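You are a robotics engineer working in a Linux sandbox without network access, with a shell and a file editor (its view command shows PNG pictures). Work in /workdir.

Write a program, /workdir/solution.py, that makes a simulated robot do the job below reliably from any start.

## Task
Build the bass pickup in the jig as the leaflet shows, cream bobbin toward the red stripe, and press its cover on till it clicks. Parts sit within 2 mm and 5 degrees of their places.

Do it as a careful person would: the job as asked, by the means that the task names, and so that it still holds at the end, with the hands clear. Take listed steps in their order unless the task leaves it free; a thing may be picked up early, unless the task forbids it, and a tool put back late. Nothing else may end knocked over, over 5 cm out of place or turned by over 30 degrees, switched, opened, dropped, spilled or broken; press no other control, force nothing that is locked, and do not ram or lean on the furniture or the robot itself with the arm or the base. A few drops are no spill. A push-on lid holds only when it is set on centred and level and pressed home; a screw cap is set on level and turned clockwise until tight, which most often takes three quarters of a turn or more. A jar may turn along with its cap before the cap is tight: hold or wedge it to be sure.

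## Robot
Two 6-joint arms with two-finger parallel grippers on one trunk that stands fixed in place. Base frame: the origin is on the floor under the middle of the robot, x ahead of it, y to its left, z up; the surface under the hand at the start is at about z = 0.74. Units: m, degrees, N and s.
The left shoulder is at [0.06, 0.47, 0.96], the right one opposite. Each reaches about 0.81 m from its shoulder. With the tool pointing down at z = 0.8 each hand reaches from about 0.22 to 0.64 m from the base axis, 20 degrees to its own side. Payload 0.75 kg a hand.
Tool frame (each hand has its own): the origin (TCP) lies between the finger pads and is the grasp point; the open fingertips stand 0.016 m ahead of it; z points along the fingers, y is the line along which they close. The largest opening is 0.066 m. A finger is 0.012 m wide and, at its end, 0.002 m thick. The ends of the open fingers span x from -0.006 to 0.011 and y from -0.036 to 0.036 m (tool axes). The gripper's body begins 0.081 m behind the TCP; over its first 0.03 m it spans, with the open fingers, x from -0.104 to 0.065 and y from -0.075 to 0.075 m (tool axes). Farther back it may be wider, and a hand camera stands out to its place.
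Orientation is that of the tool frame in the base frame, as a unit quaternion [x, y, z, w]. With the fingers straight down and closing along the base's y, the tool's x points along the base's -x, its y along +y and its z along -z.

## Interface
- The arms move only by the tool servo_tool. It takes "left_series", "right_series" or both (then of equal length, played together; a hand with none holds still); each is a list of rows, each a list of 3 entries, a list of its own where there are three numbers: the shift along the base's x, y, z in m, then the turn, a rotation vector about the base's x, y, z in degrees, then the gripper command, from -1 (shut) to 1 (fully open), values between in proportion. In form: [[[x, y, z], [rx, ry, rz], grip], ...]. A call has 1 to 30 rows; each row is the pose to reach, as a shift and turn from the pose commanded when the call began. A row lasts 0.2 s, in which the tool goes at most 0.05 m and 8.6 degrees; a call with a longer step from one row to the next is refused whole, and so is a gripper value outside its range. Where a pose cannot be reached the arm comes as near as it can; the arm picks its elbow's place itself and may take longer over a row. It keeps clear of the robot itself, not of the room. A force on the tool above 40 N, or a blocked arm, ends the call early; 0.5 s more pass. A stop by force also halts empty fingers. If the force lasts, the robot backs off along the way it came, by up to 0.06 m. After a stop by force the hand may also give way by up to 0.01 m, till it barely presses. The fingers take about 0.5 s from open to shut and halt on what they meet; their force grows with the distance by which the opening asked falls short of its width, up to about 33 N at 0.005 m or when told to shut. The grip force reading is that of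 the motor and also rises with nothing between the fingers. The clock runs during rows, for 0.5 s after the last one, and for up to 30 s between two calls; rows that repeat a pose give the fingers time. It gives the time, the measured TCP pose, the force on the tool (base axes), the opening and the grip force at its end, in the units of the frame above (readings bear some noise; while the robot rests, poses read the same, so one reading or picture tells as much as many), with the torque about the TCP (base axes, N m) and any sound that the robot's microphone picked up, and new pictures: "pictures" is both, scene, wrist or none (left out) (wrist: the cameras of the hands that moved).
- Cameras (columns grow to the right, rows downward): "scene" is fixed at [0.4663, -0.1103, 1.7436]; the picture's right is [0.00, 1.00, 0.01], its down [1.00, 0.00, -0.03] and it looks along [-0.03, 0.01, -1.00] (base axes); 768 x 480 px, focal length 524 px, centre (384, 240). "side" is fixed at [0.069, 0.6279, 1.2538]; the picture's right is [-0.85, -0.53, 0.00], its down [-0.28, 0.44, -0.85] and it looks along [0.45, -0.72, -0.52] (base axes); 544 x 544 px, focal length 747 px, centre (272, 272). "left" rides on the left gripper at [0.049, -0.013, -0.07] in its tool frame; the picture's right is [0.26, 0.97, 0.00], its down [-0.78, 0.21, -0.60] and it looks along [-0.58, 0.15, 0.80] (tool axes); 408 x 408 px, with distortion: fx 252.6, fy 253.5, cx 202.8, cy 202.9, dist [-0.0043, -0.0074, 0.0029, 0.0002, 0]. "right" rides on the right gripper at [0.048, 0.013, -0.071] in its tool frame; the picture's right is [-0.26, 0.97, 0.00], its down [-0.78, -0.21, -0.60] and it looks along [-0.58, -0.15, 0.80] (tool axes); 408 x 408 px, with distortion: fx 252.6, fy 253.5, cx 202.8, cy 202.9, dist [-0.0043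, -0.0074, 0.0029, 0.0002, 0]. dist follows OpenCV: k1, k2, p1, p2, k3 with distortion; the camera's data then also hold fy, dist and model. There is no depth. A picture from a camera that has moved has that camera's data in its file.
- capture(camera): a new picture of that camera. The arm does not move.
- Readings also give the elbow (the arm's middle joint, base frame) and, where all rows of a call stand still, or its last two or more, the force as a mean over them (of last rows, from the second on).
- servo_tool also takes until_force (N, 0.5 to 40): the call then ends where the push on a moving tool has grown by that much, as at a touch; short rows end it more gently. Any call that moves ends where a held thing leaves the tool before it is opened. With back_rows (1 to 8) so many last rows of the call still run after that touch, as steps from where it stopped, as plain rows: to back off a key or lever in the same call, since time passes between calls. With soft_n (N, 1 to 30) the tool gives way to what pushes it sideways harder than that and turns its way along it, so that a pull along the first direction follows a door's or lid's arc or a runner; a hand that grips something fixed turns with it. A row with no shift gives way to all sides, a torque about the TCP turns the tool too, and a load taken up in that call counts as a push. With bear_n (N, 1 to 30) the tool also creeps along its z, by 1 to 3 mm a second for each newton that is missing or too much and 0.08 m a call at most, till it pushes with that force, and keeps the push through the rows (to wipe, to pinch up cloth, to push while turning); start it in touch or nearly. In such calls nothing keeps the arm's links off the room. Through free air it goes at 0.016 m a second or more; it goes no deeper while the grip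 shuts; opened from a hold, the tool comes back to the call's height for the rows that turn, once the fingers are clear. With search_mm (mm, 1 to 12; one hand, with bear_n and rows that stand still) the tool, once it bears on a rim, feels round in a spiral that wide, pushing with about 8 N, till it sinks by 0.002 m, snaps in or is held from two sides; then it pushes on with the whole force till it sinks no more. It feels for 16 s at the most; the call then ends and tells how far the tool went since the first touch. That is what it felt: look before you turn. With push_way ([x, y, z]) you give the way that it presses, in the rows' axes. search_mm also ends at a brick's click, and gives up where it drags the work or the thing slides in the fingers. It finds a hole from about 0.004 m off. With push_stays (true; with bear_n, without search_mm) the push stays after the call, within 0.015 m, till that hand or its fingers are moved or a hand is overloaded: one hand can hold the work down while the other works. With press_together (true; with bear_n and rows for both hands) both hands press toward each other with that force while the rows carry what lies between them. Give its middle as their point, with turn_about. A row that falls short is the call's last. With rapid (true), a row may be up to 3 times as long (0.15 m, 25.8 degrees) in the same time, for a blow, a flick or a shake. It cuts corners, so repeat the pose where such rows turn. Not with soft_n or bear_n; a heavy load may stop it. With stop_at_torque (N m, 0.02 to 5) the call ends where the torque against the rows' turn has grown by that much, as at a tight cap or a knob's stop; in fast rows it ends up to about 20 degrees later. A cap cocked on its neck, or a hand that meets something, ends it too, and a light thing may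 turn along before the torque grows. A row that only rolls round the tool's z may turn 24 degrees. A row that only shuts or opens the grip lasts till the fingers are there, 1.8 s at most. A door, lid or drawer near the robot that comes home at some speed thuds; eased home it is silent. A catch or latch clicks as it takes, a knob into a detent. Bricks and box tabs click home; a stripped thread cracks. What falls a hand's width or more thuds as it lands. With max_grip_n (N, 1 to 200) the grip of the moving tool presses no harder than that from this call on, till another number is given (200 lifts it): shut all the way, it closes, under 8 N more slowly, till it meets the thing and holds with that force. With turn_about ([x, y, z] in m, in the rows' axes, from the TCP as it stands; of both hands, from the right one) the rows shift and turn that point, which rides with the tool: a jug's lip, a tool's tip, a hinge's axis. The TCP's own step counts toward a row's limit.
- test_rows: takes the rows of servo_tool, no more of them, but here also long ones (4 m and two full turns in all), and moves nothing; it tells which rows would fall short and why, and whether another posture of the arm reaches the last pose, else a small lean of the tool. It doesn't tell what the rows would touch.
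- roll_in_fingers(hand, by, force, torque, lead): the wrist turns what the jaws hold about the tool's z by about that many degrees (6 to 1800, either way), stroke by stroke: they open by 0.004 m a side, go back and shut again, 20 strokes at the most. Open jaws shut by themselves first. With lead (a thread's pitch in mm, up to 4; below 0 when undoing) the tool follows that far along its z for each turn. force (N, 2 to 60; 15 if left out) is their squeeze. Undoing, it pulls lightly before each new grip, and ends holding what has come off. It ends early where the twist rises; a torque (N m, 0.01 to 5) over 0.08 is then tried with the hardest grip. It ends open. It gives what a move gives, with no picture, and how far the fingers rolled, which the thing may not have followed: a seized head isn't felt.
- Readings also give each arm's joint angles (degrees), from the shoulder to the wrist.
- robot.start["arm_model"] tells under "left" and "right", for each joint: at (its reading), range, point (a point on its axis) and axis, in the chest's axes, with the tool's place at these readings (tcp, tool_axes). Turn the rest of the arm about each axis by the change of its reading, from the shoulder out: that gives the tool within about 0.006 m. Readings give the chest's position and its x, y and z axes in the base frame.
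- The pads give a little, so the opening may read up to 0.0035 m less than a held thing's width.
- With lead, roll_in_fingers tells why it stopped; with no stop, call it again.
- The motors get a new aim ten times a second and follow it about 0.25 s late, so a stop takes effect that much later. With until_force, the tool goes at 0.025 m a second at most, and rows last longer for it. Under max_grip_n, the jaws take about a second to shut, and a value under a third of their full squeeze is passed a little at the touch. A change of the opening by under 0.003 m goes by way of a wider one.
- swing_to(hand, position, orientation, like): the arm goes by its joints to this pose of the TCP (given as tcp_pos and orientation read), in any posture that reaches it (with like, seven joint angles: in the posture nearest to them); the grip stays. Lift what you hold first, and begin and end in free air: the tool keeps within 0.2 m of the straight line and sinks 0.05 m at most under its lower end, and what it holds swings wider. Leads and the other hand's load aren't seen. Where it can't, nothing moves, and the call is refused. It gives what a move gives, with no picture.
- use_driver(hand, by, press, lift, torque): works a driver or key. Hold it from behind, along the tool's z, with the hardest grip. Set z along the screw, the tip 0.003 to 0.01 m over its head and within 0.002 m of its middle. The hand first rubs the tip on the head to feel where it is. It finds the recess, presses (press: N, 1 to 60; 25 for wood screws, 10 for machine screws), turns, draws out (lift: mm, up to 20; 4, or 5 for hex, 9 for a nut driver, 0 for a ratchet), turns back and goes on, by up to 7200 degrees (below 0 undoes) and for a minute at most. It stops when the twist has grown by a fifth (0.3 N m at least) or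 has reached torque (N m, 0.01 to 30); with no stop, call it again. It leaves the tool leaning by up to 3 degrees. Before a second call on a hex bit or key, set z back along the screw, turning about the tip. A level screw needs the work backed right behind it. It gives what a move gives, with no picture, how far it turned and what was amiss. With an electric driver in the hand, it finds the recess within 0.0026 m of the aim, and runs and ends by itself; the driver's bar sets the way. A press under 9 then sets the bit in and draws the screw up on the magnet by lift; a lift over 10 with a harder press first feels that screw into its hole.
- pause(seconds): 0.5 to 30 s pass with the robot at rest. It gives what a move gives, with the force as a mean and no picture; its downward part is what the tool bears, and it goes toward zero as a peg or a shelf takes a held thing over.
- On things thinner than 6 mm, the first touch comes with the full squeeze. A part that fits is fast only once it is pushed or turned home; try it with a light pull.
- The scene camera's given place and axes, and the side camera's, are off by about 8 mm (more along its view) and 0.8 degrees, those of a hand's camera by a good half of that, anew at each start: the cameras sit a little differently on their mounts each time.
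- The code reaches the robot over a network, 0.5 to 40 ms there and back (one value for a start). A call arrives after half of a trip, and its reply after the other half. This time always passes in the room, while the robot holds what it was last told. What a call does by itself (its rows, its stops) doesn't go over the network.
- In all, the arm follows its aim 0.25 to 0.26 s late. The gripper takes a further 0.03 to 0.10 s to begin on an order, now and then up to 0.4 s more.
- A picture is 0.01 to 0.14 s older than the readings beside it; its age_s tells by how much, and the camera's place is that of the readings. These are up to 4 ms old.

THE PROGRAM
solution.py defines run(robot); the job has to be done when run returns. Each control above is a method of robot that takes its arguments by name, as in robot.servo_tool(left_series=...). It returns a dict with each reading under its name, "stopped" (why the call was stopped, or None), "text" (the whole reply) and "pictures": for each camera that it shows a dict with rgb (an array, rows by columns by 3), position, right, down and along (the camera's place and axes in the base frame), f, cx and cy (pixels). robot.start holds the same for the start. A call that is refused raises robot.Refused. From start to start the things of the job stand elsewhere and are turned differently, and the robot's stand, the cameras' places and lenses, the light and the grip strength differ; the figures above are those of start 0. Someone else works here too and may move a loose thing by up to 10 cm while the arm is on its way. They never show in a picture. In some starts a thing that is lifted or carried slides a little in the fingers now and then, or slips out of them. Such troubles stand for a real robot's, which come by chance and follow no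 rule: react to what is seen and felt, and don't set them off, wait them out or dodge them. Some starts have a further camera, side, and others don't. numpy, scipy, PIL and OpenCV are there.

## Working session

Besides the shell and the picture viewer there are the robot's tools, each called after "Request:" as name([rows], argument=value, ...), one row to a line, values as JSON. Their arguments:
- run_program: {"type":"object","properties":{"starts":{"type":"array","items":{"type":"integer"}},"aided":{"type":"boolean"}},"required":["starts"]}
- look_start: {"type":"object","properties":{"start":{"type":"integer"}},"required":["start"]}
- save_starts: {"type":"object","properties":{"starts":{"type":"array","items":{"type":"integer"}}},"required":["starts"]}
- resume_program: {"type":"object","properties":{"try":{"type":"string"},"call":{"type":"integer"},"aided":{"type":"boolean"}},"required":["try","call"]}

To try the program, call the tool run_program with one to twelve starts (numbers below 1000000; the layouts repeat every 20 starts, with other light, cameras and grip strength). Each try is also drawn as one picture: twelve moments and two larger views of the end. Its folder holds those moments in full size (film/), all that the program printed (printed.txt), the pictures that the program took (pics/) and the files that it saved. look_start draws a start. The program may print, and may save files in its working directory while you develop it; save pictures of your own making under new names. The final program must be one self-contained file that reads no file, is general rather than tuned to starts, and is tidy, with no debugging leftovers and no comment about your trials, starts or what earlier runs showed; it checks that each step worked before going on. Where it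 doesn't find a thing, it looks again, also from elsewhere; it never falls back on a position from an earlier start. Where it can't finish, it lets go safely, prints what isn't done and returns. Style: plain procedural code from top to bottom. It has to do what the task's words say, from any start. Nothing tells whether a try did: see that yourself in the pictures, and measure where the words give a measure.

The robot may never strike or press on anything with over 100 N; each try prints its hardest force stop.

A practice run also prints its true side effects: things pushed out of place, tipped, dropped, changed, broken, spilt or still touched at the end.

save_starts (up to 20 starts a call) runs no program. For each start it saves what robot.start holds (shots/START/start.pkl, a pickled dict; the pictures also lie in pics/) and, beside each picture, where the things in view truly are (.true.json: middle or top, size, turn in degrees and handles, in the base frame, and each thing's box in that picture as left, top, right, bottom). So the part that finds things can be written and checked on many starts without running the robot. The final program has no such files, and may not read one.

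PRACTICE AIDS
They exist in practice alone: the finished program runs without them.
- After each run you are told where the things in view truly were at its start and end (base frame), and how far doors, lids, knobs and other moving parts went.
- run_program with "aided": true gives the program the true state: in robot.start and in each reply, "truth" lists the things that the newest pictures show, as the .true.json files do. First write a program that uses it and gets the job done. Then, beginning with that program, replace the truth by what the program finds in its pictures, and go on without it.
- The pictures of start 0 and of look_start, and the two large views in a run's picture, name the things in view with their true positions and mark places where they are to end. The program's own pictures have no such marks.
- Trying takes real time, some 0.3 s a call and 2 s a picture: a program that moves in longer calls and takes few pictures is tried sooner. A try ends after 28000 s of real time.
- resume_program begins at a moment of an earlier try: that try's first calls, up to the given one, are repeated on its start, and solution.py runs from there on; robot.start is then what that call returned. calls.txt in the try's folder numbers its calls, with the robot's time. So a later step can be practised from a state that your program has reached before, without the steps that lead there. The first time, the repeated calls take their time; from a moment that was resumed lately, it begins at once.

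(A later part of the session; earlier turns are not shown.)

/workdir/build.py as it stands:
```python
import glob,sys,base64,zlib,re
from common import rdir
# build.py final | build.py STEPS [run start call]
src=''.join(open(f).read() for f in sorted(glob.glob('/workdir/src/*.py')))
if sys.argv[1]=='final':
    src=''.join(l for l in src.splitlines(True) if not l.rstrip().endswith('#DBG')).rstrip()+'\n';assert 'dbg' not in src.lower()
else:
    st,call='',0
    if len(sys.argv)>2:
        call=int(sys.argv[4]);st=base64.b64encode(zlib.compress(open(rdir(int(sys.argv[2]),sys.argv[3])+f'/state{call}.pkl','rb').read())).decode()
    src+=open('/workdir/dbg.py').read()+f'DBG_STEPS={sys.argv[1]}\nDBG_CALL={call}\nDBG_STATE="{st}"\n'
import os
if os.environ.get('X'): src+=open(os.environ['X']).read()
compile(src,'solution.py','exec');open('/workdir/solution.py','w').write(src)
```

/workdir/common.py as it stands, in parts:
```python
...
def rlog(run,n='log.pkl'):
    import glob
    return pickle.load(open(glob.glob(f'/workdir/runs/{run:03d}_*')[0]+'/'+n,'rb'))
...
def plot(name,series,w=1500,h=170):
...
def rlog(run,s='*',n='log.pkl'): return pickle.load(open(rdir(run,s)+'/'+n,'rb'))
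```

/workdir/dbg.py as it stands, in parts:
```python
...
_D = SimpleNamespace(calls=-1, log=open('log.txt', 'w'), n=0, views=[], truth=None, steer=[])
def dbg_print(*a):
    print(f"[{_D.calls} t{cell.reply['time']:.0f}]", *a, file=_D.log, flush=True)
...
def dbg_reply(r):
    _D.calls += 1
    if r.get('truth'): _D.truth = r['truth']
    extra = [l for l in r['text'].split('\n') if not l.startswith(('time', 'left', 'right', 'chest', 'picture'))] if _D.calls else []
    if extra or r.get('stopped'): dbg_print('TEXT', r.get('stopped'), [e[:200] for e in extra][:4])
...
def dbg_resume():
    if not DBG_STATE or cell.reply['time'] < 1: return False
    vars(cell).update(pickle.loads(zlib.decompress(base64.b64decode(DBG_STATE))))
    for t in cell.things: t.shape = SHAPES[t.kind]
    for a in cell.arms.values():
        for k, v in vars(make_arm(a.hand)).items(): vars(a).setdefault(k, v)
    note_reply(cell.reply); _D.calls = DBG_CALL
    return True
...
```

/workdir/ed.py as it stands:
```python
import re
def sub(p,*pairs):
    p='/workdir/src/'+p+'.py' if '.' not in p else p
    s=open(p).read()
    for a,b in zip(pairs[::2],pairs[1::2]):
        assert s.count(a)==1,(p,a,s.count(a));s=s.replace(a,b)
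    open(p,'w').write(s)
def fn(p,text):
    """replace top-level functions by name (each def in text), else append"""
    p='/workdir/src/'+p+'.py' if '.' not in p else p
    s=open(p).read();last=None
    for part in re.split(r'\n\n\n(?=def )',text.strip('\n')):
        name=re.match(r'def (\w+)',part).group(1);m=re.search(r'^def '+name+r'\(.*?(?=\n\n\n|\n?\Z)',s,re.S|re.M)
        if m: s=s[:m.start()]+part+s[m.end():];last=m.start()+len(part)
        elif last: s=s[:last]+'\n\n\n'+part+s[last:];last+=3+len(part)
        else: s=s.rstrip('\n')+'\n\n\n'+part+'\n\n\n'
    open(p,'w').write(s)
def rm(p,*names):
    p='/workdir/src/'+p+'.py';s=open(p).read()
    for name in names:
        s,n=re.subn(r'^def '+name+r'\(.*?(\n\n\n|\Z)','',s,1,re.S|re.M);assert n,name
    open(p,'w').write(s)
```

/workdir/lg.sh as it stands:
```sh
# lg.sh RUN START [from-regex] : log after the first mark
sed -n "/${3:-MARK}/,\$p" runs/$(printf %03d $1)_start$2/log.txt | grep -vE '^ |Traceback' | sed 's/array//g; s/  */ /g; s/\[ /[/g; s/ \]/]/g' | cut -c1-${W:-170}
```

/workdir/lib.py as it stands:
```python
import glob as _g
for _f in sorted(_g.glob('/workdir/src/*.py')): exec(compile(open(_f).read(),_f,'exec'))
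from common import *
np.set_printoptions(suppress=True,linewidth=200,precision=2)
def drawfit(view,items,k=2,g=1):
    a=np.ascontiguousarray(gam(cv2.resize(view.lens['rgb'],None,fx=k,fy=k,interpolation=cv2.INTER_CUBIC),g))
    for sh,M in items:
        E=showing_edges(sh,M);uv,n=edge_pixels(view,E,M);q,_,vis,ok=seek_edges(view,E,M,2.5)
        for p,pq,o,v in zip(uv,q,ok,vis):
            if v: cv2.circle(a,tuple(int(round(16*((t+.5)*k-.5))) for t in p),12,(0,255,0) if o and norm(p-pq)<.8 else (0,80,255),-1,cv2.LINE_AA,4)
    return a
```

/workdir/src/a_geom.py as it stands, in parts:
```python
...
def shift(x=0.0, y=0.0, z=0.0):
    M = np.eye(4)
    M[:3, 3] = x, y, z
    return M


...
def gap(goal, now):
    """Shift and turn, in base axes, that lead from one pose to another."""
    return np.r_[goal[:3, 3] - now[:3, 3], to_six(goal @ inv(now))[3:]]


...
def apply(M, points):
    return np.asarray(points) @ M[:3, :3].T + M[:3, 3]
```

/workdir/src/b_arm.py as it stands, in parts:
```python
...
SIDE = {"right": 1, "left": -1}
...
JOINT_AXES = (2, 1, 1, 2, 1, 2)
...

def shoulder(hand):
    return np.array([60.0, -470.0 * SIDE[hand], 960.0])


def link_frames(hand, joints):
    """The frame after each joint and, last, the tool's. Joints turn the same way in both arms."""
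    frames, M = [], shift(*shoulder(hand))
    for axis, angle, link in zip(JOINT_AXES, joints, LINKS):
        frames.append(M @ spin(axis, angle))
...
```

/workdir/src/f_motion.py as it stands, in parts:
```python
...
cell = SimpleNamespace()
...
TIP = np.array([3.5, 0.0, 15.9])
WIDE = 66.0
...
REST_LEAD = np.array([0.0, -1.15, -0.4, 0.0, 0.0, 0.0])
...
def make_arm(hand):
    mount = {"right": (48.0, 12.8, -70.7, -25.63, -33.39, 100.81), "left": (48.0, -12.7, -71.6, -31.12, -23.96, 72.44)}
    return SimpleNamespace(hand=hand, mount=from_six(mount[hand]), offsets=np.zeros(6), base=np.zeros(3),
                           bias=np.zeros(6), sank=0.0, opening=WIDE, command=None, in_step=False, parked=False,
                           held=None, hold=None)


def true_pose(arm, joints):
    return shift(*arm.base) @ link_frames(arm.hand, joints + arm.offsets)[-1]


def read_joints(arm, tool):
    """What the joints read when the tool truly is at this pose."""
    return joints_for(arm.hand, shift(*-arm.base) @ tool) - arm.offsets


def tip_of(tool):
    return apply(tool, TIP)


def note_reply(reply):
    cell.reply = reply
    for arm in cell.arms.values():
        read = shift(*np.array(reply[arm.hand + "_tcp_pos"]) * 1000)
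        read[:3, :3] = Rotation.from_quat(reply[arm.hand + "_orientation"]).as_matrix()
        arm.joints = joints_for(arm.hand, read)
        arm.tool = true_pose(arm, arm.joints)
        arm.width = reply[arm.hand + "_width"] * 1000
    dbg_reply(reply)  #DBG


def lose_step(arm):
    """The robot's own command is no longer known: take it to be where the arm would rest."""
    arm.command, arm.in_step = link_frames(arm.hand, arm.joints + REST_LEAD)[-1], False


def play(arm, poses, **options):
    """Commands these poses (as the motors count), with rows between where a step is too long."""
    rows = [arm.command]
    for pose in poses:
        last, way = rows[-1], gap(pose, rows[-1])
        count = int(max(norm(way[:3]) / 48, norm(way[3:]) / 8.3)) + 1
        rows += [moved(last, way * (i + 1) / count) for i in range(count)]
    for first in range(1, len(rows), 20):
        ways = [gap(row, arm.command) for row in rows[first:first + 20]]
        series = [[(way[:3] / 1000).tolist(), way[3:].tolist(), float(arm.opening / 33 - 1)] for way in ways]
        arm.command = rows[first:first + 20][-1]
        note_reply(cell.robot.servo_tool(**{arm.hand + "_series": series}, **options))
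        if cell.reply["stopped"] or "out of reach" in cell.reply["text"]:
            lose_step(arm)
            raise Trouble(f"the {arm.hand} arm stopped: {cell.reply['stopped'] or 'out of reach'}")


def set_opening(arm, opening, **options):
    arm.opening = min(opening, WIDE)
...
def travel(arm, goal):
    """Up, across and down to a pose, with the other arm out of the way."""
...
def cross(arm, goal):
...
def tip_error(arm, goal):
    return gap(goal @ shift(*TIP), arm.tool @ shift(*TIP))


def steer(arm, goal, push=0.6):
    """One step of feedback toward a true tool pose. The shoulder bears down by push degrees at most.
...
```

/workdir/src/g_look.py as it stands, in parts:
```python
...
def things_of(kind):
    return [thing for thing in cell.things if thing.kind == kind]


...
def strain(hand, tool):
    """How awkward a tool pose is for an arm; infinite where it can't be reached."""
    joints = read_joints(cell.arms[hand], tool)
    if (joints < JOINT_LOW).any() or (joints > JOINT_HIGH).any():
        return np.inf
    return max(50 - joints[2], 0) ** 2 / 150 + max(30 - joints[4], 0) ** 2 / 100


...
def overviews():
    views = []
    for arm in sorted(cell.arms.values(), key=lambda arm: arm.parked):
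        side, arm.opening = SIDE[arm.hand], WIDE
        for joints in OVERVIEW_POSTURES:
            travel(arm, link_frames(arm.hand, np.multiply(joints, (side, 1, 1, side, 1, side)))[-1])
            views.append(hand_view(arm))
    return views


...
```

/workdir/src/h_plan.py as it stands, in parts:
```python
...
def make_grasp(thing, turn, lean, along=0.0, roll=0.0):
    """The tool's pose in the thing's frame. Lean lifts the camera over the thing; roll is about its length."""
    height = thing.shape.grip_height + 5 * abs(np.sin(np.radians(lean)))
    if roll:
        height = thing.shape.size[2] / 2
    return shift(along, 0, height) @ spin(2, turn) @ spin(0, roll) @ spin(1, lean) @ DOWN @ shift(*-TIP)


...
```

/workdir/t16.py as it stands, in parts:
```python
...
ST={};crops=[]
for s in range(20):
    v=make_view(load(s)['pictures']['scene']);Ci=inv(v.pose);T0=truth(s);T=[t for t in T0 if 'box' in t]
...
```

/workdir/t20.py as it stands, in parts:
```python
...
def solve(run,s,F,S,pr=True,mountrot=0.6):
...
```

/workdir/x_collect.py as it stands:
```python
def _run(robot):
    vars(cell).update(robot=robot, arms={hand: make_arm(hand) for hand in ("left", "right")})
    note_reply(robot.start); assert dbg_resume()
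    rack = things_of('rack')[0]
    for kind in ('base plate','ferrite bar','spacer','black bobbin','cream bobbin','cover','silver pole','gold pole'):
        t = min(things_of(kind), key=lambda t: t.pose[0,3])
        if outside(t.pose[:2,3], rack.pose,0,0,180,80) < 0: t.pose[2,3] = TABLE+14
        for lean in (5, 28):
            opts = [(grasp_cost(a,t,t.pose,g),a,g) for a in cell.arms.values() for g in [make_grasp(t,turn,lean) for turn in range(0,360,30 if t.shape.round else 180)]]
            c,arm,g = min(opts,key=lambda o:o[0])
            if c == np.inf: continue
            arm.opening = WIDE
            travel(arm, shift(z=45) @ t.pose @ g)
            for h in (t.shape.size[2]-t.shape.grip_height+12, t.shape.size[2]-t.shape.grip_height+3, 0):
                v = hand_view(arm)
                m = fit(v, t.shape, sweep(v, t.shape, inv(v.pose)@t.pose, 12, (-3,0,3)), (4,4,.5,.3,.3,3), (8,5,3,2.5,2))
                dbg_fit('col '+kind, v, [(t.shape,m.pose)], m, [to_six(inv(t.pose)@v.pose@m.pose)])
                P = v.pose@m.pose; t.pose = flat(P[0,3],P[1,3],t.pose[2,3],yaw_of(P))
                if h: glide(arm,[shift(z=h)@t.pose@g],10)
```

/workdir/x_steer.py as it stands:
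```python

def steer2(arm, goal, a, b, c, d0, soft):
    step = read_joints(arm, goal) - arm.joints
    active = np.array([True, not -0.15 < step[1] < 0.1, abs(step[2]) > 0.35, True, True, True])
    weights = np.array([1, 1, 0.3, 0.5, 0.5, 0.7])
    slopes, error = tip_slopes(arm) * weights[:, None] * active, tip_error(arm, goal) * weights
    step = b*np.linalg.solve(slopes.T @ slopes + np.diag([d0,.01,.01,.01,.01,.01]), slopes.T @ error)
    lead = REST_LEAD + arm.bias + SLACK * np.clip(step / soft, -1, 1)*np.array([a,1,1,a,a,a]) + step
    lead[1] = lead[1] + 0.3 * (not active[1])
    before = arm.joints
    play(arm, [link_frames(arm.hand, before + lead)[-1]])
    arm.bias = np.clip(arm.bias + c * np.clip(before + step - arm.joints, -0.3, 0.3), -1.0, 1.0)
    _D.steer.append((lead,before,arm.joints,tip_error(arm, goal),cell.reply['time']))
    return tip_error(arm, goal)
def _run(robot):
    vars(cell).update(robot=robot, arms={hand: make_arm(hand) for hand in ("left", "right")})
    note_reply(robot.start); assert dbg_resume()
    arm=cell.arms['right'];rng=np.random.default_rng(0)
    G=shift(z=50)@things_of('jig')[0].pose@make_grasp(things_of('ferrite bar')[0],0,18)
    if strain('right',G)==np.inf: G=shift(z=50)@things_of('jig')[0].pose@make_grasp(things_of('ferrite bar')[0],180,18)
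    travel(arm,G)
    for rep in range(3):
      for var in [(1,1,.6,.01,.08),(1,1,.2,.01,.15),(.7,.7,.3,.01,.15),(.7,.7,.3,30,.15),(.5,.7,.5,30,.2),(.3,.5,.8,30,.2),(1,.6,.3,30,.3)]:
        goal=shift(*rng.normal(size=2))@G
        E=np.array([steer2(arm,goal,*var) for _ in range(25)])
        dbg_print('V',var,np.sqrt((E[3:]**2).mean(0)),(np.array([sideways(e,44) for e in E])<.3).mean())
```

View /workdir/v/a.png

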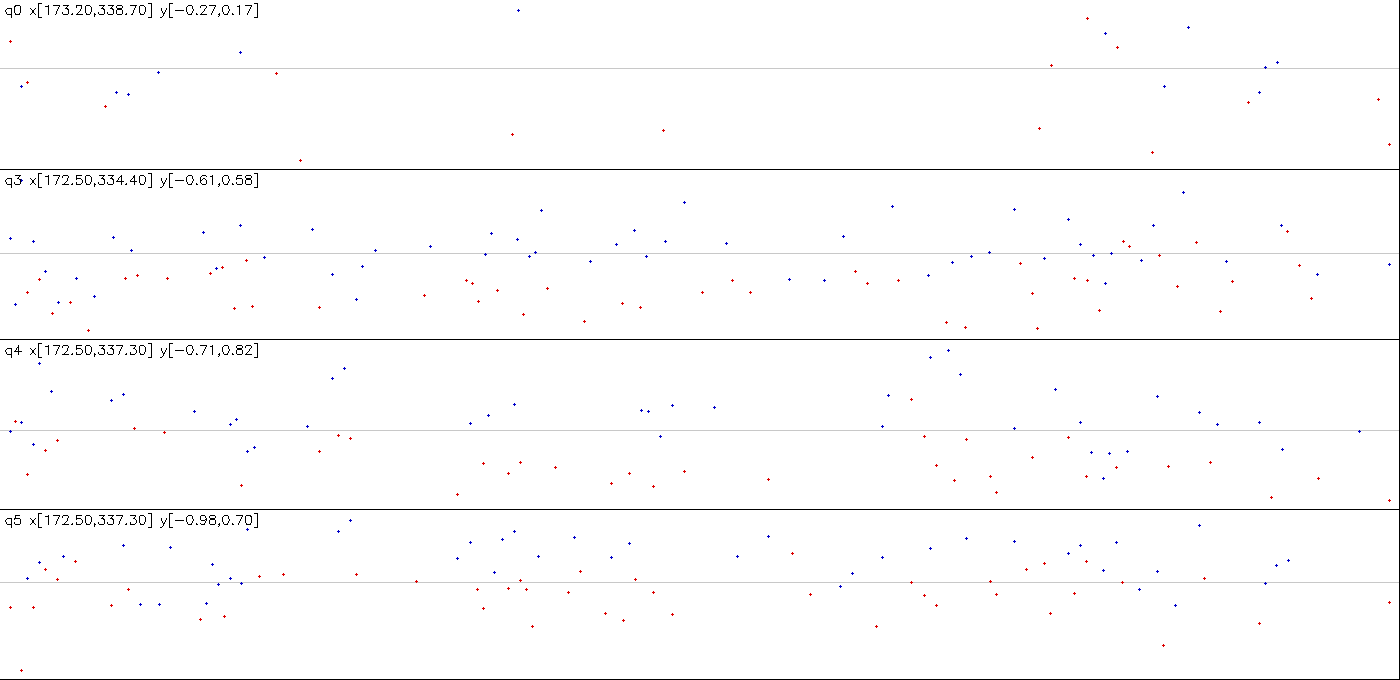

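```bash
cd /workdir && cat > x_noise.py <<'E'

def _run(robot):
    vars(cell).update(robot=robot, arms={hand: make_arm(hand) for hand in ("left", "right")})
    note_reply(robot.start); assert dbg_resume()
    arm=cell.arms['right']
    G=shift(z=90)@things_of('jig')[0].pose@make_grasp(things_of('ferrite bar')[0],0,18)
    if strain('right',G)==np.inf: G=shift(z=90)@things_of('jig')[0].pose@make_grasp(things_of('ferrite bar')[0],180,18)
    travel(arm,G)
    q=read_joints(arm,G);C=lambda d:link_frames('right',q+REST_LEAD+d)[-1]
    def stat(tag,f,n=24,k=1):
        play(arm,[C(0)]);E=[]
        for i in range(n):
            try: f(i)
            except Trouble as e: dbg_print(e);break
            E.append(tip_error(arm,G))
        E=np.array(E);dbg_print('V',tag,'diff rms',np.sqrt(((E[2+k:]-E[2:-k])**2).mean(0)),'lag4',np.sqrt(((E[6:]-E[2:-4])**2).mean(0)))
    stat('zero',lambda i:play(arm,[arm.command]))
    stat('zero5',lambda i:play(arm,[arm.command]*5))
    stat('tiny',lambda i:play(arm,[C(.001*(-1)**i)]))
    stat('small',lambda i:play(arm,[C(.03*(-1)**i)]))
    stat('small+still',lambda i:play(arm,[C(.03*(-1)**i)]*4))
    W=np.array([.4,0,0,1,1,1])
    stat('big',lambda i:play(arm,[C(W*(-1)**i)]),k=2)
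    stat('big+still',lambda i:play(arm,[C(W*(-1)**i)]*5),k=2)
    stat('big ramp',lambda i:play(arm,[C(W*(-1)**i*s) for s in np.linspace(-.8,1,10)]),k=2)
    stat('big until',lambda i:play(arm,[C(W*(-1)**i)],until_force=35),k=2)
    stat('big soft',lambda i:play(arm,[C(W*(-1)**i)],soft_n=30),k=2)
E
X=x_noise.py python build.py 0 16 3 87
```

```text
(no output)
```

Request:
resume_program(try="016_start3", call=87)

```text
start 3: the program ran to its end; ended at 457 s after 252 calls; force stops 0; side effects: none; picture: runs/020_start3/film.png
truly, at the start (base frame, m): pickup base plate middle [0.395, -0.305, 0.762], turned -81.0 degrees; ferrite bar middle [0.456, -0.295, 0.757], turned -81.0 degrees; spacer strip middle [0.491, -0.29, 0.757], turned -81.0 degrees; spacer strip middle [0.522, -0.285, 0.757], turned -81.0 degrees; cream bobbin middle [0.471, 0.057, 0.746], turned -16.0 degrees; gold pole piece middle [0.568, 0.022, 0.752], turned -80.0 degrees; gold pole piece middle [0.29, -0.12, 0.752], turned -165.0 degrees; gold pole piece middle [0.446, 0.183, 0.752], turned 165.0 degrees; gold pole piece middle [0.305, -0.04, 0.752], turned -30.0 degrees; gold pole piece middle [0.439, 0.105, 0.752], turned -60.0 degrees; black bobbin middle [0.549, 0.211, 0.746], turned 44.0 degrees; silver pole piece middle [0.564, 0.116, 0.752], turned -106.0 degrees; silver pole piece middle [0.296, 0.152, 0.752], turned -92.0 degrees; silver pole piece middle [0.45, 0.21, 0.752], turned 36.0 degrees; silver pole piece middle [0.282, 0.049, 0.752], turned -101.0 degrees; silver pole piece middle [0.369, -0.041, 0.752], turned 35.0 degrees
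truly, at the end (base frame, m): pickup base plate middle [0.395, -0.305, 0.762], turned -81.0 degrees; ferrite bar middle [0.456, -0.295, 0.757], turned -81.0 degrees; spacer strip middle [0.491, -0.29, 0.757], turned -81.0 degrees; spacer strip middle [0.522, -0.285, 0.757], turned -81.0 degrees; cream bobbin middle [0.471, 0.057, 0.746], turned -16.0 degrees; gold pole piece middle [0.568, 0.022, 0.752], turned -80.0 degrees; gold pole piece middle [0.29, -0.12, 0.752], turned -165.0 degrees; gold pole piece middle [0.446, 0.183, 0.752], turned 165.0 degrees; gold pole piece middle [0.305, -0.04, 0.752], turned -30.0 degrees; gold pole piece middle [0.439, 0.105, 0.752], turned -60.0 degrees; black bobbin middle [0.549, 0.211, 0.746], turned 44.0 degrees; silver pole piece middle [0.564, 0.116, 0.752], turned -106.0 degrees; silver pole piece middle [0.296, 0.152, 0.752], turned -92.0 degrees; silver pole piece middle [0.45, 0.21, 0.752], turned 36.0 degrees; silver pole piece middle [0.282, 0.049, 0.752], turned -101.0 degrees; silver pole piece middle [0.369, -0.041, 0.752], turned 35.0 degrees
```

```bash
cd /workdir && W=260 ./lg.sh 20 3 V | uniq -f2 | head -30
```

```text
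[114 t189] V zero diff rms [0.07 0.06 0.11 0.03 0. 0.02] lag4 [0.19 0.12 0.21 0.08 0.01 0.04]
[139 t226] V zero5 diff rms [0.04 0.05 0.08 0.02 0.02 0.] lag4 [0.07 0.1 0.17 0.04 0.04 0.01]
[164 t244] V tiny diff rms [0.06 0.05 0.07 0.03 0.03 0.04] lag4 [0.15 0.09 0.18 0.04 0.06 0.09]
[189 t262] V small diff rms [0.17 0.06 0.17 0.02 0.02 0.] lag4 [0.49 0.15 0.45 0.04 0.04 0.01]
[214 t294] V small+still diff rms [0.13 0.11 0.12 0.05 0.04 0.02] lag4 [0.2 0.17 0.3 0.08 0.06 0.04]
[239 t312] V big diff rms [0.81 1.31 0.65 0.19 0.23 0.16] lag4 [0.89 1.52 0.94 0.23 0.22 0.16]
[264 t349] V big+still diff rms [1.03 1. 0.87 0.24 0.25 0.19] lag4 [1.23 1.08 1.36 0.2 0.29 0.18]
[289 t410] V big ramp diff rms [1.25 1.16 0.69 0.23 0.32 0.2] lag4 [1.38 1.26 0.93 0.28 0.32 0.22]
[314 t439] V big until diff rms [1.3 1.03 0.8 0.27 0.29 0.18] lag4 [1.55 1.41 1.16 0.25 0.39 0.18]
[339 t457] V big soft diff rms [0.48 0.62 0.25 0.18 0.16 0.17] lag4 [0.64 0.58 0.3 0.17 0.22 0.23]
[339 t457] MARK end
```

```bash
cd /workdir && python - <<'E'
s=open('x_noise.py').read();s=s[:s.index("    def stat")]+'''
    W=np.array([.4,0,0,1,1,1]);out=[]
    for tag,st,rows,kw in [('.02',.02,1,{}),('.05',.05,1,{}),('.1',.1,1,{}),('.2',.2,1,{}),('.1x5',.1,5,{}),('.1 soft',.1,1,dict(soft_n=30)),('.1x5 soft',.1,5,dict(soft_n=30))]:
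        play(arm,[C(-1.5*W)]);play(arm,[C(0*W)]);E=[]
        for i in range(40):
            play(arm,[C(W*st*(i+(r+1)/rows)) for r in range(rows)],**kw);E.append(arm.joints-q-W*st*(i+1))
        _D.steer.append((tag,st,np.array(E)))
'''
open('x_noise2.py','w').write(s)
E
X=x_noise2.py python build.py 0 16 3 87
```

```text
(no output)
```

Request:
resume_program(try="016_start3", call=87)

```text
start 3: the program ran to its end; ended at 447 s after 296 calls; force stops 0; side effects: none; picture: runs/021_start3/film.png
truly, at the start (base frame, m): pickup base plate middle [0.395, -0.305, 0.762], turned -81.0 degrees; ferrite bar middle [0.456, -0.295, 0.757], turned -81.0 degrees; spacer strip middle [0.491, -0.29, 0.757], turned -81.0 degrees; spacer strip middle [0.522, -0.285, 0.757], turned -81.0 degrees; cream bobbin middle [0.471, 0.057, 0.746], turned -16.0 degrees; gold pole piece middle [0.568, 0.022, 0.752], turned -80.0 degrees; gold pole piece middle [0.29, -0.12, 0.752], turned -165.0 degrees; gold pole piece middle [0.446, 0.183, 0.752], turned 165.0 degrees; gold pole piece middle [0.305, -0.04, 0.752], turned -30.0 degrees; gold pole piece middle [0.439, 0.105, 0.752], turned -60.0 degrees; black bobbin middle [0.549, 0.211, 0.746], turned 44.0 degrees; silver pole piece middle [0.564, 0.116, 0.752], turned -106.0 degrees; silver pole piece middle [0.296, 0.152, 0.752], turned -92.0 degrees; silver pole piece middle [0.45, 0.21, 0.752], turned 36.0 degrees; silver pole piece middle [0.282, 0.049, 0.752], turned -101.0 degrees; silver pole piece middle [0.369, -0.041, 0.752], turned 35.0 degrees
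truly, at the end (base frame, m): pickup base plate middle [0.395, -0.305, 0.762], turned -81.0 degrees; ferrite bar middle [0.456, -0.295, 0.757], turned -81.0 degrees; spacer strip middle [0.491, -0.29, 0.757], turned -81.0 degrees; spacer strip middle [0.522, -0.285, 0.757], turned -81.0 degrees; cream bobbin middle [0.471, 0.057, 0.746], turned -16.0 degrees; gold pole piece middle [0.568, 0.022, 0.752], turned -80.0 degrees; gold pole piece middle [0.29, -0.12, 0.752], turned -165.0 degrees; gold pole piece middle [0.446, 0.183, 0.752], turned 165.0 degrees; gold pole piece middle [0.305, -0.04, 0.752], turned -30.0 degrees; gold pole piece middle [0.439, 0.105, 0.752], turned -60.0 degrees; black bobbin middle [0.549, 0.211, 0.746], turned 44.0 degrees; silver pole piece middle [0.564, 0.116, 0.752], turned -106.0 degrees; silver pole piece middle [0.296, 0.152, 0.752], turned -92.0 degrees; silver pole piece middle [0.45, 0.21, 0.752], turned 36.0 degrees; silver pole piece middle [0.282, 0.049, 0.752], turned -101.0 degrees; silver pole piece middle [0.369, -0.041, 0.752], turned 35.0 degrees
```

```bash
cd /workdir && rm -f v/a.png; python - <<'E'
from common import *
S=rlog(21,3,'steer.pkl');print([s[0] for s in S])
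E=np.vstack([np.vstack([s[2],np.full((3,6),np.nan)]) for s in S])
plot('a',[(f'q{j}',[E[:,j]]) for j in (0,3,4,5)],1400,160)
E
```

```text
['.02', '.05', '.1', '.2', '.1x5', '.1 soft', '.1x5 soft']
```

View /workdir/v/a.png

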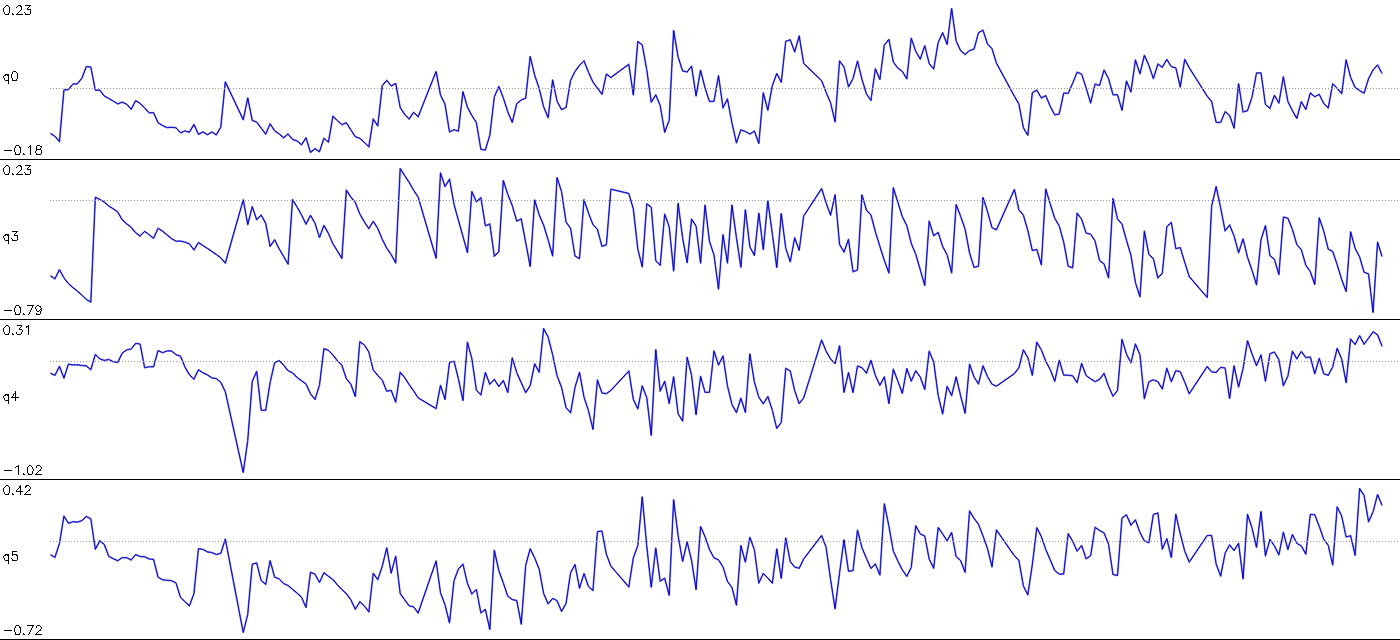

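```bash
cd /workdir && python - <<'E'
from common import *
S=rlog(21,3,'steer.pkl')
for tag,st,E in S[:3]+S[4:6]:
    d=np.diff(E,axis=0)+st*np.array([.4,0,0,1,1,1]);print(tag)
    for j in range(6): print(j,''.join(f'{int(round(100*x)):4d}' if abs(x)>.035 else '   .' for x in d[:,j]))
E
```

```text
.02
0    .   .  16   .   .   .   .   4   .  -6   .   .   .   .   .   .   .   .   .   .   .   .   .   .   .   .   .   .   .   .   .   .   .   .   .   .   .   .  14
1    .   .  -8   .   .   .   .   .   .   5   .   .   .   .   .   .   .   .   .   .  -9   .   .   .   .   .   .   .   .   .  -4   .   .   .   .   .   .   .  -4
2    .   .  13  -4   .   .   .  -6   .  -5   .   .   .   .   .   .  -6  -4  -7   .  17  -4   .   .   .  -6   .   .   .   8   9   .  -6   .   .   .   .   .   7
3    .   8  -4   .   .   .   .   .   .  77   .   .   .   .   .  -4   .   .   .   .   5   .   .   9   .   .   .   .   .   .   .   .   7   .   .   .   .   .   .
4    .  10  -9  15   .   .   .   .   .  16   .   .   .   .   .  11   5   .   7   . -20   .   .  17   .   4   .   .   .  -8  -5   .  11   .   .   .   .   .  -7
5    .  13  24  -4   .   .   .   5   . -22   9   .  -7   .   .   4   .   .   6   .   .   .   . -12   .   .   .   .  -9   .   .  12  38   .   .   .   .   .  13
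.05
0    8  -5   .   .   .   5   .   .   .   .   .   .   .   4   .   .   .   6   .  10   .   .   .   .   .   .   .   .  10   .  14   4   .   .  -5   .   .   4   .
1    .   .   . -12   .   9   .   .   .   .  -6   .   .   .   .   .   7  -4   .   .   .   .   .   .   4   .   .   .   .   .   .   .   .   .   .   .   .   .   .
2   -6   .  -4  21  -6 -20 -12  -9   .   .  10   .   .   .   .   . -14  12   .   .   .   .   5   .   .   5   .   .   9   .  -8   4  -6   7   7   .   .   .   .
3  -13  18  -4   8   . -11  10   .   .   .  51   .   .   .  11   .  -5  14   .   .   .   .  54   .   .   .   .   .  10   .   .   .   .   .  72   .   .   .   .
4   35  60  14 -31   5  31  23   7   .   .   .   .   .   .  -4   .  18  39   .   .   .   .  -8   .  -6  56   .   . -12   .   .  -5   6  -6  33   .   .   .   .
5   19  45   6  -9   .  24  -8   4   .   .   .   .   .   .  33   .   .  13   .   .   .   .   .   .   .  11   .   .  36   .  16  20 -15  18 -24   .   .   4   .
.1
0    .   .  -4   5   4  15   .   .   .  -4   4   8  15   7   .   .   .   9   5   5  16   .   .   .   .  15   .   .   5  12   7   6   5   .   .   .   .  10   .
1    .   .   4   .   .   .   .  -5  -7   9  -4   .   .   .  -7   .   .   .   .  -4   8   .   .   .   .   .  -9   .  -4   4   8   8  -8   .  -4   .   .   7   .
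2    7   6  -9  -9   5   9 -17   6  13 -11   5   .  -7  -5  12   . -10   .   5   6 -19   .  -5 -11   .   .  14   .   7   . -11 -19  12   4   9  10   . -15   4
3   71   .  15  -8   .   .   .  53   .  13 -10  11 -13  13  61   .   .   .  12  -7  -7  57   .   .   .   .  66   . -12   6 -10   8  52   .   .   7   .  11  50
4   32   .  44  11  -6 -10  64  -5 -19   6  31   .  15   .  16   .  42  -4   .   .  17  30   .  51   .  -6 -10   .  -9   5  34  24 -13   .  -7  56   .   9  13
5  -15   .  -4  43  19  14  -5   .  14  -9  13  -6  73  -6   .   .   7   9  -9  57  23   .   .  -9   .  14   8   .  16  34  17  -9  22   .   7  57  10  -8   .
.1x5
0    .   .   .  22   .   .   6   9   .   .   .  13   .  14   6   .   .   .   .  16   .   .   8   .   .  12   7   .  14  -5   .   .   5   4   9   5   .   .   .
1    .   .  -7   .  -4   .   .   7  -5   8  -4   .   .   .  -4  10   .   .  -5   .   .   .   .  12   . -11   .   .   5   5  -4   .   4  -5   8   .   .   .   4
2    .   .  19 -17   8   .   6 -10   6 -13   6   .   .  -8  20 -17   .   .   7  -4   .  -6   . -25   .  25   7   . -11 -10   9   8  -9   6 -12   6   .  -4  -6
3    .   .  25 -25   5  19 -13  11  63   .   6   .   .   .   .  71   .   .   4   .   .   .   .  56   .  12   .   4   .  59   .   .  -7   .  11  59   .   .   9
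4    .   .   6  26 -33  28  -9  35   8   5  22  -4   .  18 -15  42   .   .  33   .  20   4   .  45   . -21  -7  36   .  27  -7  -6  55   .   4  27   .   .   8
5    . -15 -13  38  36 -15  11  42  -4   .   .  13   .  66  -8 -10   .   .   5  17  43   4   8  -8   .  42   5   4  17  -9   7   .  59   4   5   .   .  -4  39
.1 soft
0    .   .   .  16   5   .   5   .   .   4  10   4   7   7   .   .   .   9   4   8   .   .   4   .  12   .  13   .   9   .   .   8   .   6   .   4   .  12   .
1    4 -10   .   .  10   .  -7   .   .   .   .   6  -5   .   4   .  -7   .   .   6   . -10   5   4   .   .   6   . -10   .   5   .   .   8   .   .   .   .   .
2   -9  11  -5   . -18  -5  16   .   . -10   . -11   7   . -10   .  12   .   . -11   .  19 -11  -9   .   . -14   .  22   .  -9   .   . -12   7   .   7  -4   .
3   -5   6   .  -4  11   .  64   .   .   5   .  -7   9  49   6   .   9   5  -4   8   .  66  -5   6   .   . -10   .  57  -7   7  -4  13  43  13  -9  11   .   .
4   15  27   .  -6  41   .   .   .   .  29  -4  10   9   4  28   .   7   7  12  16   .   .  15  57  -4   .  27   . -31  26  12   8   .  29   .  20   9   .   .
5    7 -10   .  34  39   .   .   .   .   7  10  42   4   .  14   .  12  33   7   8   . -14   9  56  13   .  14   .   .   9  32  11 -19  18  -5  44  -5  -4   .
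```

```bash
cd /workdir && rm -f v/a.png; python - <<'E'
from common import *
S=rlog(19,3,'steer.pkl');L=np.array([s[0] for s in S]);b=np.array([s[1] for s in S]);q=np.array([s[2] for s in S])
plot('a',[(f'q{j}',[q[50:200,j],(b+L)[50:200,j]]) for j in (0,3,4,5)],1500,200)
E
```

```text
(no output)
```

View /workdir/v/a.png

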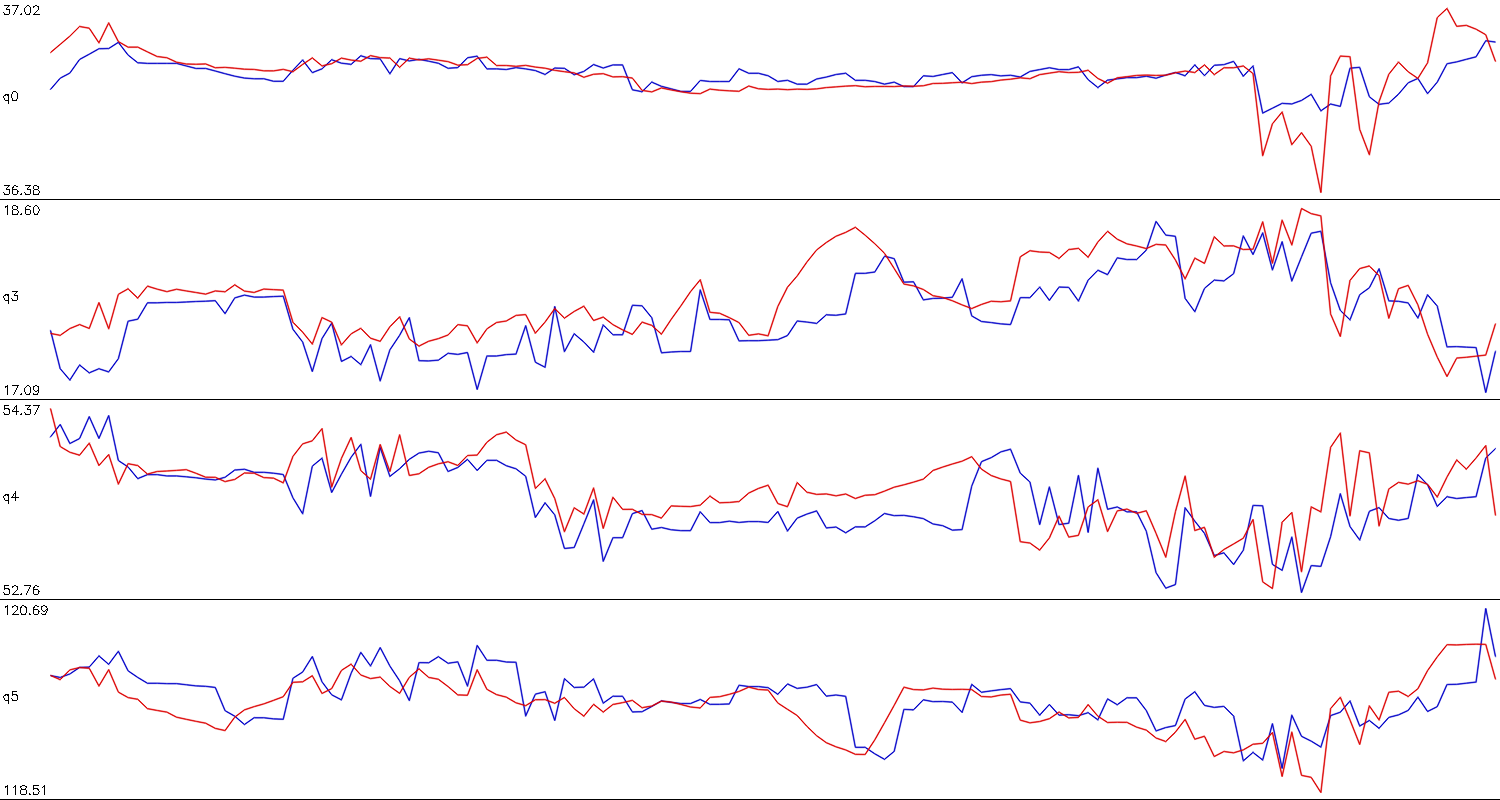

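```bash
cd /workdir && cat > t40.py <<'E'
from lib import *
D=[];X=[]
for r,s in((17,3),(18,1),(16,3)):
  for n,tag,lens,pose,hid,items,(tr,j,h,rep) in rlog(r,s,'views.pkl'):
    if tag in('cal','survey','fingers'):continue
    a=np.array(rep[h+'_joint angles']);q=a[[0,1,3,4,5,6]]*(SIDE[h],1,1,SIDE[h],1,SIDE[h])
    if len(D)<1: print(a,j,rep[h+'_tcp_pos'],rep[h+'_orientation'],{k:v for k,v in lens.items() if k!='rgb'})
    D.append(j-q);X.append(gap(link_frames(h,j)[-1],link_frames(h,q)[-1]))
D=np.array(D);X=np.array(X);np.set_printoptions(precision=3);print(D.mean(0),D.std(0));print(X.mean(0),X.std(0))
E
python t40.py
```

```text
[ 29.5  20.8   0.  112.4  -6.5  49.  -62.4] [ 29.47  20.83 112.31  -6.34  49.06 -62.36] [0.394, -0.3004, 0.8152] [0.743, -0.668, 0.034, 0.03] {'position': array([ 0.39, -0.34,  0.89]), 'right': array([-0.99,  0.15, -0.02]), 'down': array([0.12, 0.84, 0.52]), 'along': array([ 0.1 ,  0.52, -0.85]), 'f': 252.6, 'cx': 202.8, 'cy': 202.9, 'fy': 253.5, 'dist': array([-0.  , -0.01,  0.  ,  0.  ,  0.  ]), 'model': 'radial', 'age_s': 0.029}
[-0.002  0.008 -0.015 -0.017  0.001  0.021] [0.037 0.048 0.073 0.082 0.087 0.09 ]
[ 0.049 -0.018 -0.043 -0.004  0.002 -0.011] [0.226 0.24  0.272 0.073 0.065 0.069]
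```

```bash
cd /workdir && python - <<'E'
from ed import *
rm('f_motion','tip_slopes')
fn('f_motion','''
def tip_of(tool):
    return apply(tool, TIP)


def tip_gap(goal, tool):
    return gap(goal @ shift(*TIP), tool @ shift(*TIP))


def tip_slopes(hand, joints):
    """How the fingertips shift and turn for a degree of each joint."""
    frames = link_frames(hand, joints)
    axes = [frame[:3, axis] for frame, axis in zip(frames, JOINT_AXES)]
    return np.array([np.r_[np.radians(np.cross(axis, tip_of(frames[-1]) - frame[:3, 3])), axis]
                     for frame, axis in zip(frames, axes)]).T


def damped_solve(slopes, error, weights, damping):
    slopes, error = slopes * np.array(weights)[:, None], error * weights
    return np.linalg.solve(slopes.T @ slopes + np.eye(6) * damping, slopes.T @ error)


def note_reply(reply):
    """Keeps a reply, and the joint angles that best agree with its coarse angles and its noisy tool pose."""
    cell.reply = reply
    for hand, arm in cell.arms.items():
        read = shift(*np.array(reply[hand + "_tcp_pos"]) * 1000)
        read[:3, :3] = Rotation.from_quat(reply[hand + "_orientation"]).as_matrix()
        coarse = mirrored(hand, np.delete(reply[hand + "_joint angles"], 2))
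        arm.joints = coarse + damped_solve(tip_slopes(hand, coarse), tip_gap(read, link_frames(hand, coarse)[-1]), np.ones(6), 5)
        arm.tool = true_pose(arm, arm.joints)
        arm.width = reply[hand + "_width"] * 1000
    dbg_reply(reply)  #DBG


def tip_error(arm, goal):
    return tip_gap(goal, arm.tool)
''')
fn('b_arm','''
def shoulder(hand):
    return np.array([60.0, -470.0 * SIDE[hand], 960.0])


def mirrored(hand, joints):
    return np.multiply(joints, (SIDE[hand], 1, 1, SIDE[hand], 1, SIDE[hand]))
''')
sub('g_look','side, arm.opening = SIDE[arm.hand], WIDE','arm.opening = WIDE','np.multiply(joints, (side, 1, 1, side, 1, side))','mirrored(arm.hand, joints)')
s=open('x_steer.py').read().replace('tip_slopes(arm)','tip_slopes(arm.hand,arm.joints+arm.offsets)').replace('d0, soft):','d0, soft, mode=0):')
s=s.replace("    play(arm, [link_frames(arm.hand, before + lead)[-1]])","""    D=np.array([.3,0,0,.8,.8,.8])
    play(arm, [link_frames(arm.hand, before + lead+D*k)[-1] for k in ((1,-.9,.8,-.7,.6,-.5,.4,-.3,.2,-.1,0) if mode&2 else (0,))],**(dict(soft_n=30) if mode&1 else {}))""")
s=s.replace("[(1,1,.6,.01,.08),(1,1,.2,.01,.15),(.7,.7,.3,.01,.15),(.7,.7,.3,30,.15),(.5,.7,.5,30,.2),(.3,.5,.8,30,.2),(1,.6,.3,30,.3)]","[(.7,.7,.3,30,.15,0),(.7,.7,.3,.01,.15,0),(.7,.7,.3,.01,.15,1),(.7,.7,.3,30,.15,1),(0,1,.5,.01,.15,1),(0,1,.5,.01,.15,2),(0,1,.5,.01,.15,3)]").replace('range(25)','range(20)')
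s+='''    q=read_joints(arm,G);C=lambda d:link_frames('right',q+REST_LEAD+d)[-1];W=np.array([.4,0,0,1,1,1])
    for tag,st,rows,kw in [('.1',.1,1,{}),('.1 soft',.1,1,dict(soft_n=30))]:
        play(arm,[C(-1.5*W)]);play(arm,[C(0*W)]);E=[]
        for i in range(36):
            play(arm,[C(W*st*(i+(r+1)/rows)) for r in range(rows)],**kw);E.append(arm.joints)
        d=np.diff(E,axis=0)
        for j in range(6): dbg_print('W',tag,j,''.join(f'{int(round(100*x)):4d}' if abs(x)>.035 else '   .' for x in d[:,j]))
'''
open('x_steer2.py','w').write(s)
E
X=x_steer2.py python build.py 0 16 3 87
```

```text
(no output)
```

Request:
resume_program(try="016_start3", call=87)

```text
start 3: the program ran to its end; ended at 768 s after 498 calls; force stops 0; side effects: none; picture: runs/022_start3/film.png
truly, at the start (base frame, m): pickup base plate middle [0.395, -0.305, 0.762], turned -81.0 degrees; ferrite bar middle [0.456, -0.295, 0.757], turned -81.0 degrees; spacer strip middle [0.491, -0.29, 0.757], turned -81.0 degrees; spacer strip middle [0.522, -0.285, 0.757], turned -81.0 degrees; cream bobbin middle [0.471, 0.057, 0.746], turned -16.0 degrees; gold pole piece middle [0.568, 0.022, 0.752], turned -80.0 degrees; gold pole piece middle [0.29, -0.12, 0.752], turned -165.0 degrees; gold pole piece middle [0.446, 0.183, 0.752], turned 165.0 degrees; gold pole piece middle [0.305, -0.04, 0.752], turned -30.0 degrees; gold pole piece middle [0.439, 0.105, 0.752], turned -60.0 degrees; black bobbin middle [0.549, 0.211, 0.746], turned 44.0 degrees; silver pole piece middle [0.564, 0.116, 0.752], turned -106.0 degrees; silver pole piece middle [0.296, 0.152, 0.752], turned -92.0 degrees; silver pole piece middle [0.45, 0.21, 0.752], turned 36.0 degrees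; silver pole piece middle [0.282, 0.049, 0.752], turned -101.0 degrees; silver pole piece middle [0.369, -0.041, 0.752], turned 35.0 degrees
truly, at the end (base frame, m): pickup base plate middle [0.395, -0.305, 0.762], turned -81.0 degrees; ferrite bar middle [0.456, -0.295, 0.757], turned -81.0 degrees; spacer strip middle [0.491, -0.29, 0.757], turned -81.0 degrees; spacer strip middle [0.522, -0.285, 0.757], turned -81.0 degrees; cream bobbin middle [0.471, 0.057, 0.746], turned -16.0 degrees; gold pole piece middle [0.568, 0.022, 0.752], turned -80.0 degrees; gold pole piece middle [0.29, -0.12, 0.752], turned -165.0 degrees; gold pole piece middle [0.446, 0.183, 0.752], turned 165.0 degrees; gold pole piece middle [0.305, -0.04, 0.752], turned -30.0 degrees; gold pole piece middle [0.439, 0.105, 0.752], turned -60.0 degrees; black bobbin middle [0.549, 0.211, 0.746], turned 44.0 degrees; silver pole piece middle [0.564, 0.116, 0.752], turned -106.0 degrees; silver pole piece middle [0.296, 0.152, 0.752], turned -92.0 degrees; silver pole piece middle [0.45, 0.21, 0.752], turned 36.0 degrees; silver pole piece middle [0.282, 0.049, 0.752], turned -101.0 degrees; silver pole piece middle [0.369, -0.041, 0.752], turned 35.0 degrees
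```

```bash
cd /workdir && grep ' V ' runs/022*/log.txt | cut -d' ' -f3- | sort; grep -v ' V ' runs/022*/log.txt | uniq -f2 | head -30
```

```text
V (0, 1, 0.5, 0.01, 0.15, 1) [0.48 0.54 0.22 0.15 0.17 0.14] 0.15
V (0, 1, 0.5, 0.01, 0.15, 1) [0.59 0.41 0.99 0.33 0.2  0.16] 0.1
V (0, 1, 0.5, 0.01, 0.15, 1) [1.07 0.32 1.09 0.16 0.24 0.23] 0.0
V (0, 1, 0.5, 0.01, 0.15, 2) [0.63 0.79 0.94 0.3  0.15 0.12] 0.05
V (0, 1, 0.5, 0.01, 0.15, 2) [0.92 0.86 1.38 0.31 0.16 0.13] 0.0
V (0, 1, 0.5, 0.01, 0.15, 2) [1.04 0.91 1.49 0.33 0.25 0.12] 0.1
V (0, 1, 0.5, 0.01, 0.15, 3) [0.31 0.35 0.57 0.22 0.17 0.14] 0.3
V (0, 1, 0.5, 0.01, 0.15, 3) [0.68 0.57 0.69 0.2  0.18 0.1 ] 0.15
V (0, 1, 0.5, 0.01, 0.15, 3) [0.87 0.58 0.83 0.25 0.18 0.15] 0.1
V (0.7, 0.7, 0.3, 0.01, 0.15, 0) [0.32 0.33 0.6  0.09 0.15 0.12] 0.6
V (0.7, 0.7, 0.3, 0.01, 0.15, 0) [0.47 0.37 1.21 0.34 0.12 0.08] 0.1
V (0.7, 0.7, 0.3, 0.01, 0.15, 0) [0.85 0.42 0.8  0.29 0.15 0.04] 0.05
V (0.7, 0.7, 0.3, 0.01, 0.15, 1) [0.25 0.37 0.16 0.14 0.22 0.12] 0.35
V (0.7, 0.7, 0.3, 0.01, 0.15, 1) [0.43 0.66 1.09 0.26 0.22 0.08] 0.15
V (0.7, 0.7, 0.3, 0.01, 0.15, 1) [0.44 0.63 0.43 0.28 0.14 0.21] 0.2
V (0.7, 0.7, 0.3, 30, 0.15, 0) [0.2  0.28 1.16 0.09 0.07 0.07] 0.55
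V (0.7, 0.7, 0.3, 30, 0.15, 0) [0.31 0.13 0.22 0.16 0.09 0.06] 0.7
V (0.7, 0.7, 0.3, 30, 0.15, 0) [0.32 0.25 0.18 0.42 0.08 0.12] 0.55
V (0.7, 0.7, 0.3, 30, 0.15, 1) [0.15 0.29 0.37 0.05 0.26 0.1 ] 0.2
V (0.7, 0.7, 0.3, 30, 0.15, 1) [0.26 0.22 0.33 0.14 0.15 0.13] 0.35
V (0.7, 0.7, 0.3, 30, 0.15, 1) [0.35 0.47 0.24 0.18 0.11 0.04] 0.25
[1 t164] TEXT None ['taken']
[547 t741] W .1 0    .   .  14   .   .   .   .   5   .   9   .  14   .   5   .   .   9  10   7   .   9   .   .   .   .   8  11  11   6   .   .   .   .  12  12
[547 t741] W .1 1    .   .   .   .   .   .   .   .   .   .   .   .   .   .   .   .   .   .   .   .   .   .   .   .   .   .   4   .   .   .   .   .   .   4   .
[547 t741] W .1 2    .   .   .   9   .   5   .   .   .   .  -5   .   .   .   .   .   .   .   .   .  -4   .   .   .   .   .   .   .   .   .   .   .   .   .   .
[547 t741] W .1 3    .   .   .  81   .   9   .   9   .   .   .   .   .  59   .   7   .   .   .   .   .  59   .   .   .   9  10   9   .  51   8   .   .   .   .
[547 t741] W .1 4    .   .   .   .   .  11   9  33   8  27   .   .  50 -13   .  22   .   6   .  28   4   .   .  17   4  18   .   .   .  60   .   .   .   .  21
[547 t741] W .1 5    .  43   8 -20   .   .  39   .   9  62   .  10  10   .   .   .   .  61  10   .  11   .   .  19   .   .  40   .   9  10   .   .   9  52   .
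[585 t768] W .1 soft 0   10  14   .   .   .   .   .  10   .  10   .  11   .  10   .   .   .   7   .  10   6   .   .   .   9   8   .  11  12   .   .   4   4  11   .
[585 t768] W .1 soft 1    .   .   .   .   .   .   .   .   .   .   .   .   .   .   .   .   .   .   .   .   .   .   .   .   .   .   .   .   .   .   .   .   .   .   .
[585 t768] W .1 soft 2   -4   .   .   .   .   .   .   .   .   5   .  -4   .   .   .   .   .   .   .   .   .   .   6   .   .  -6  -5   .   .   .   .   4   .   .   .
[585 t768] W .1 soft 3    .   .  80   .  11  10   .   .   .  11   .   .  21   .  57   .   .   4   .   .   .  68   .   .   .   .   .   .  50  11   .   .   .   8   .
[585 t768] W .1 soft 4    7   .   .   .   .   .  50   .   .   .   .   6  32  19  11  20   .   9   5  24   .   .   .   .  77   4  16   .   .   .   .   .   .  59   .
[585 t768] W .1 soft 5   60  11 -20   .   .   .  58   9   .   .   .  52   .  10   .   .   .  41   .  10   .   8   .   .  31   9  42   9  10   .   .   9   .  79   .
[585 t768] MARK end
```

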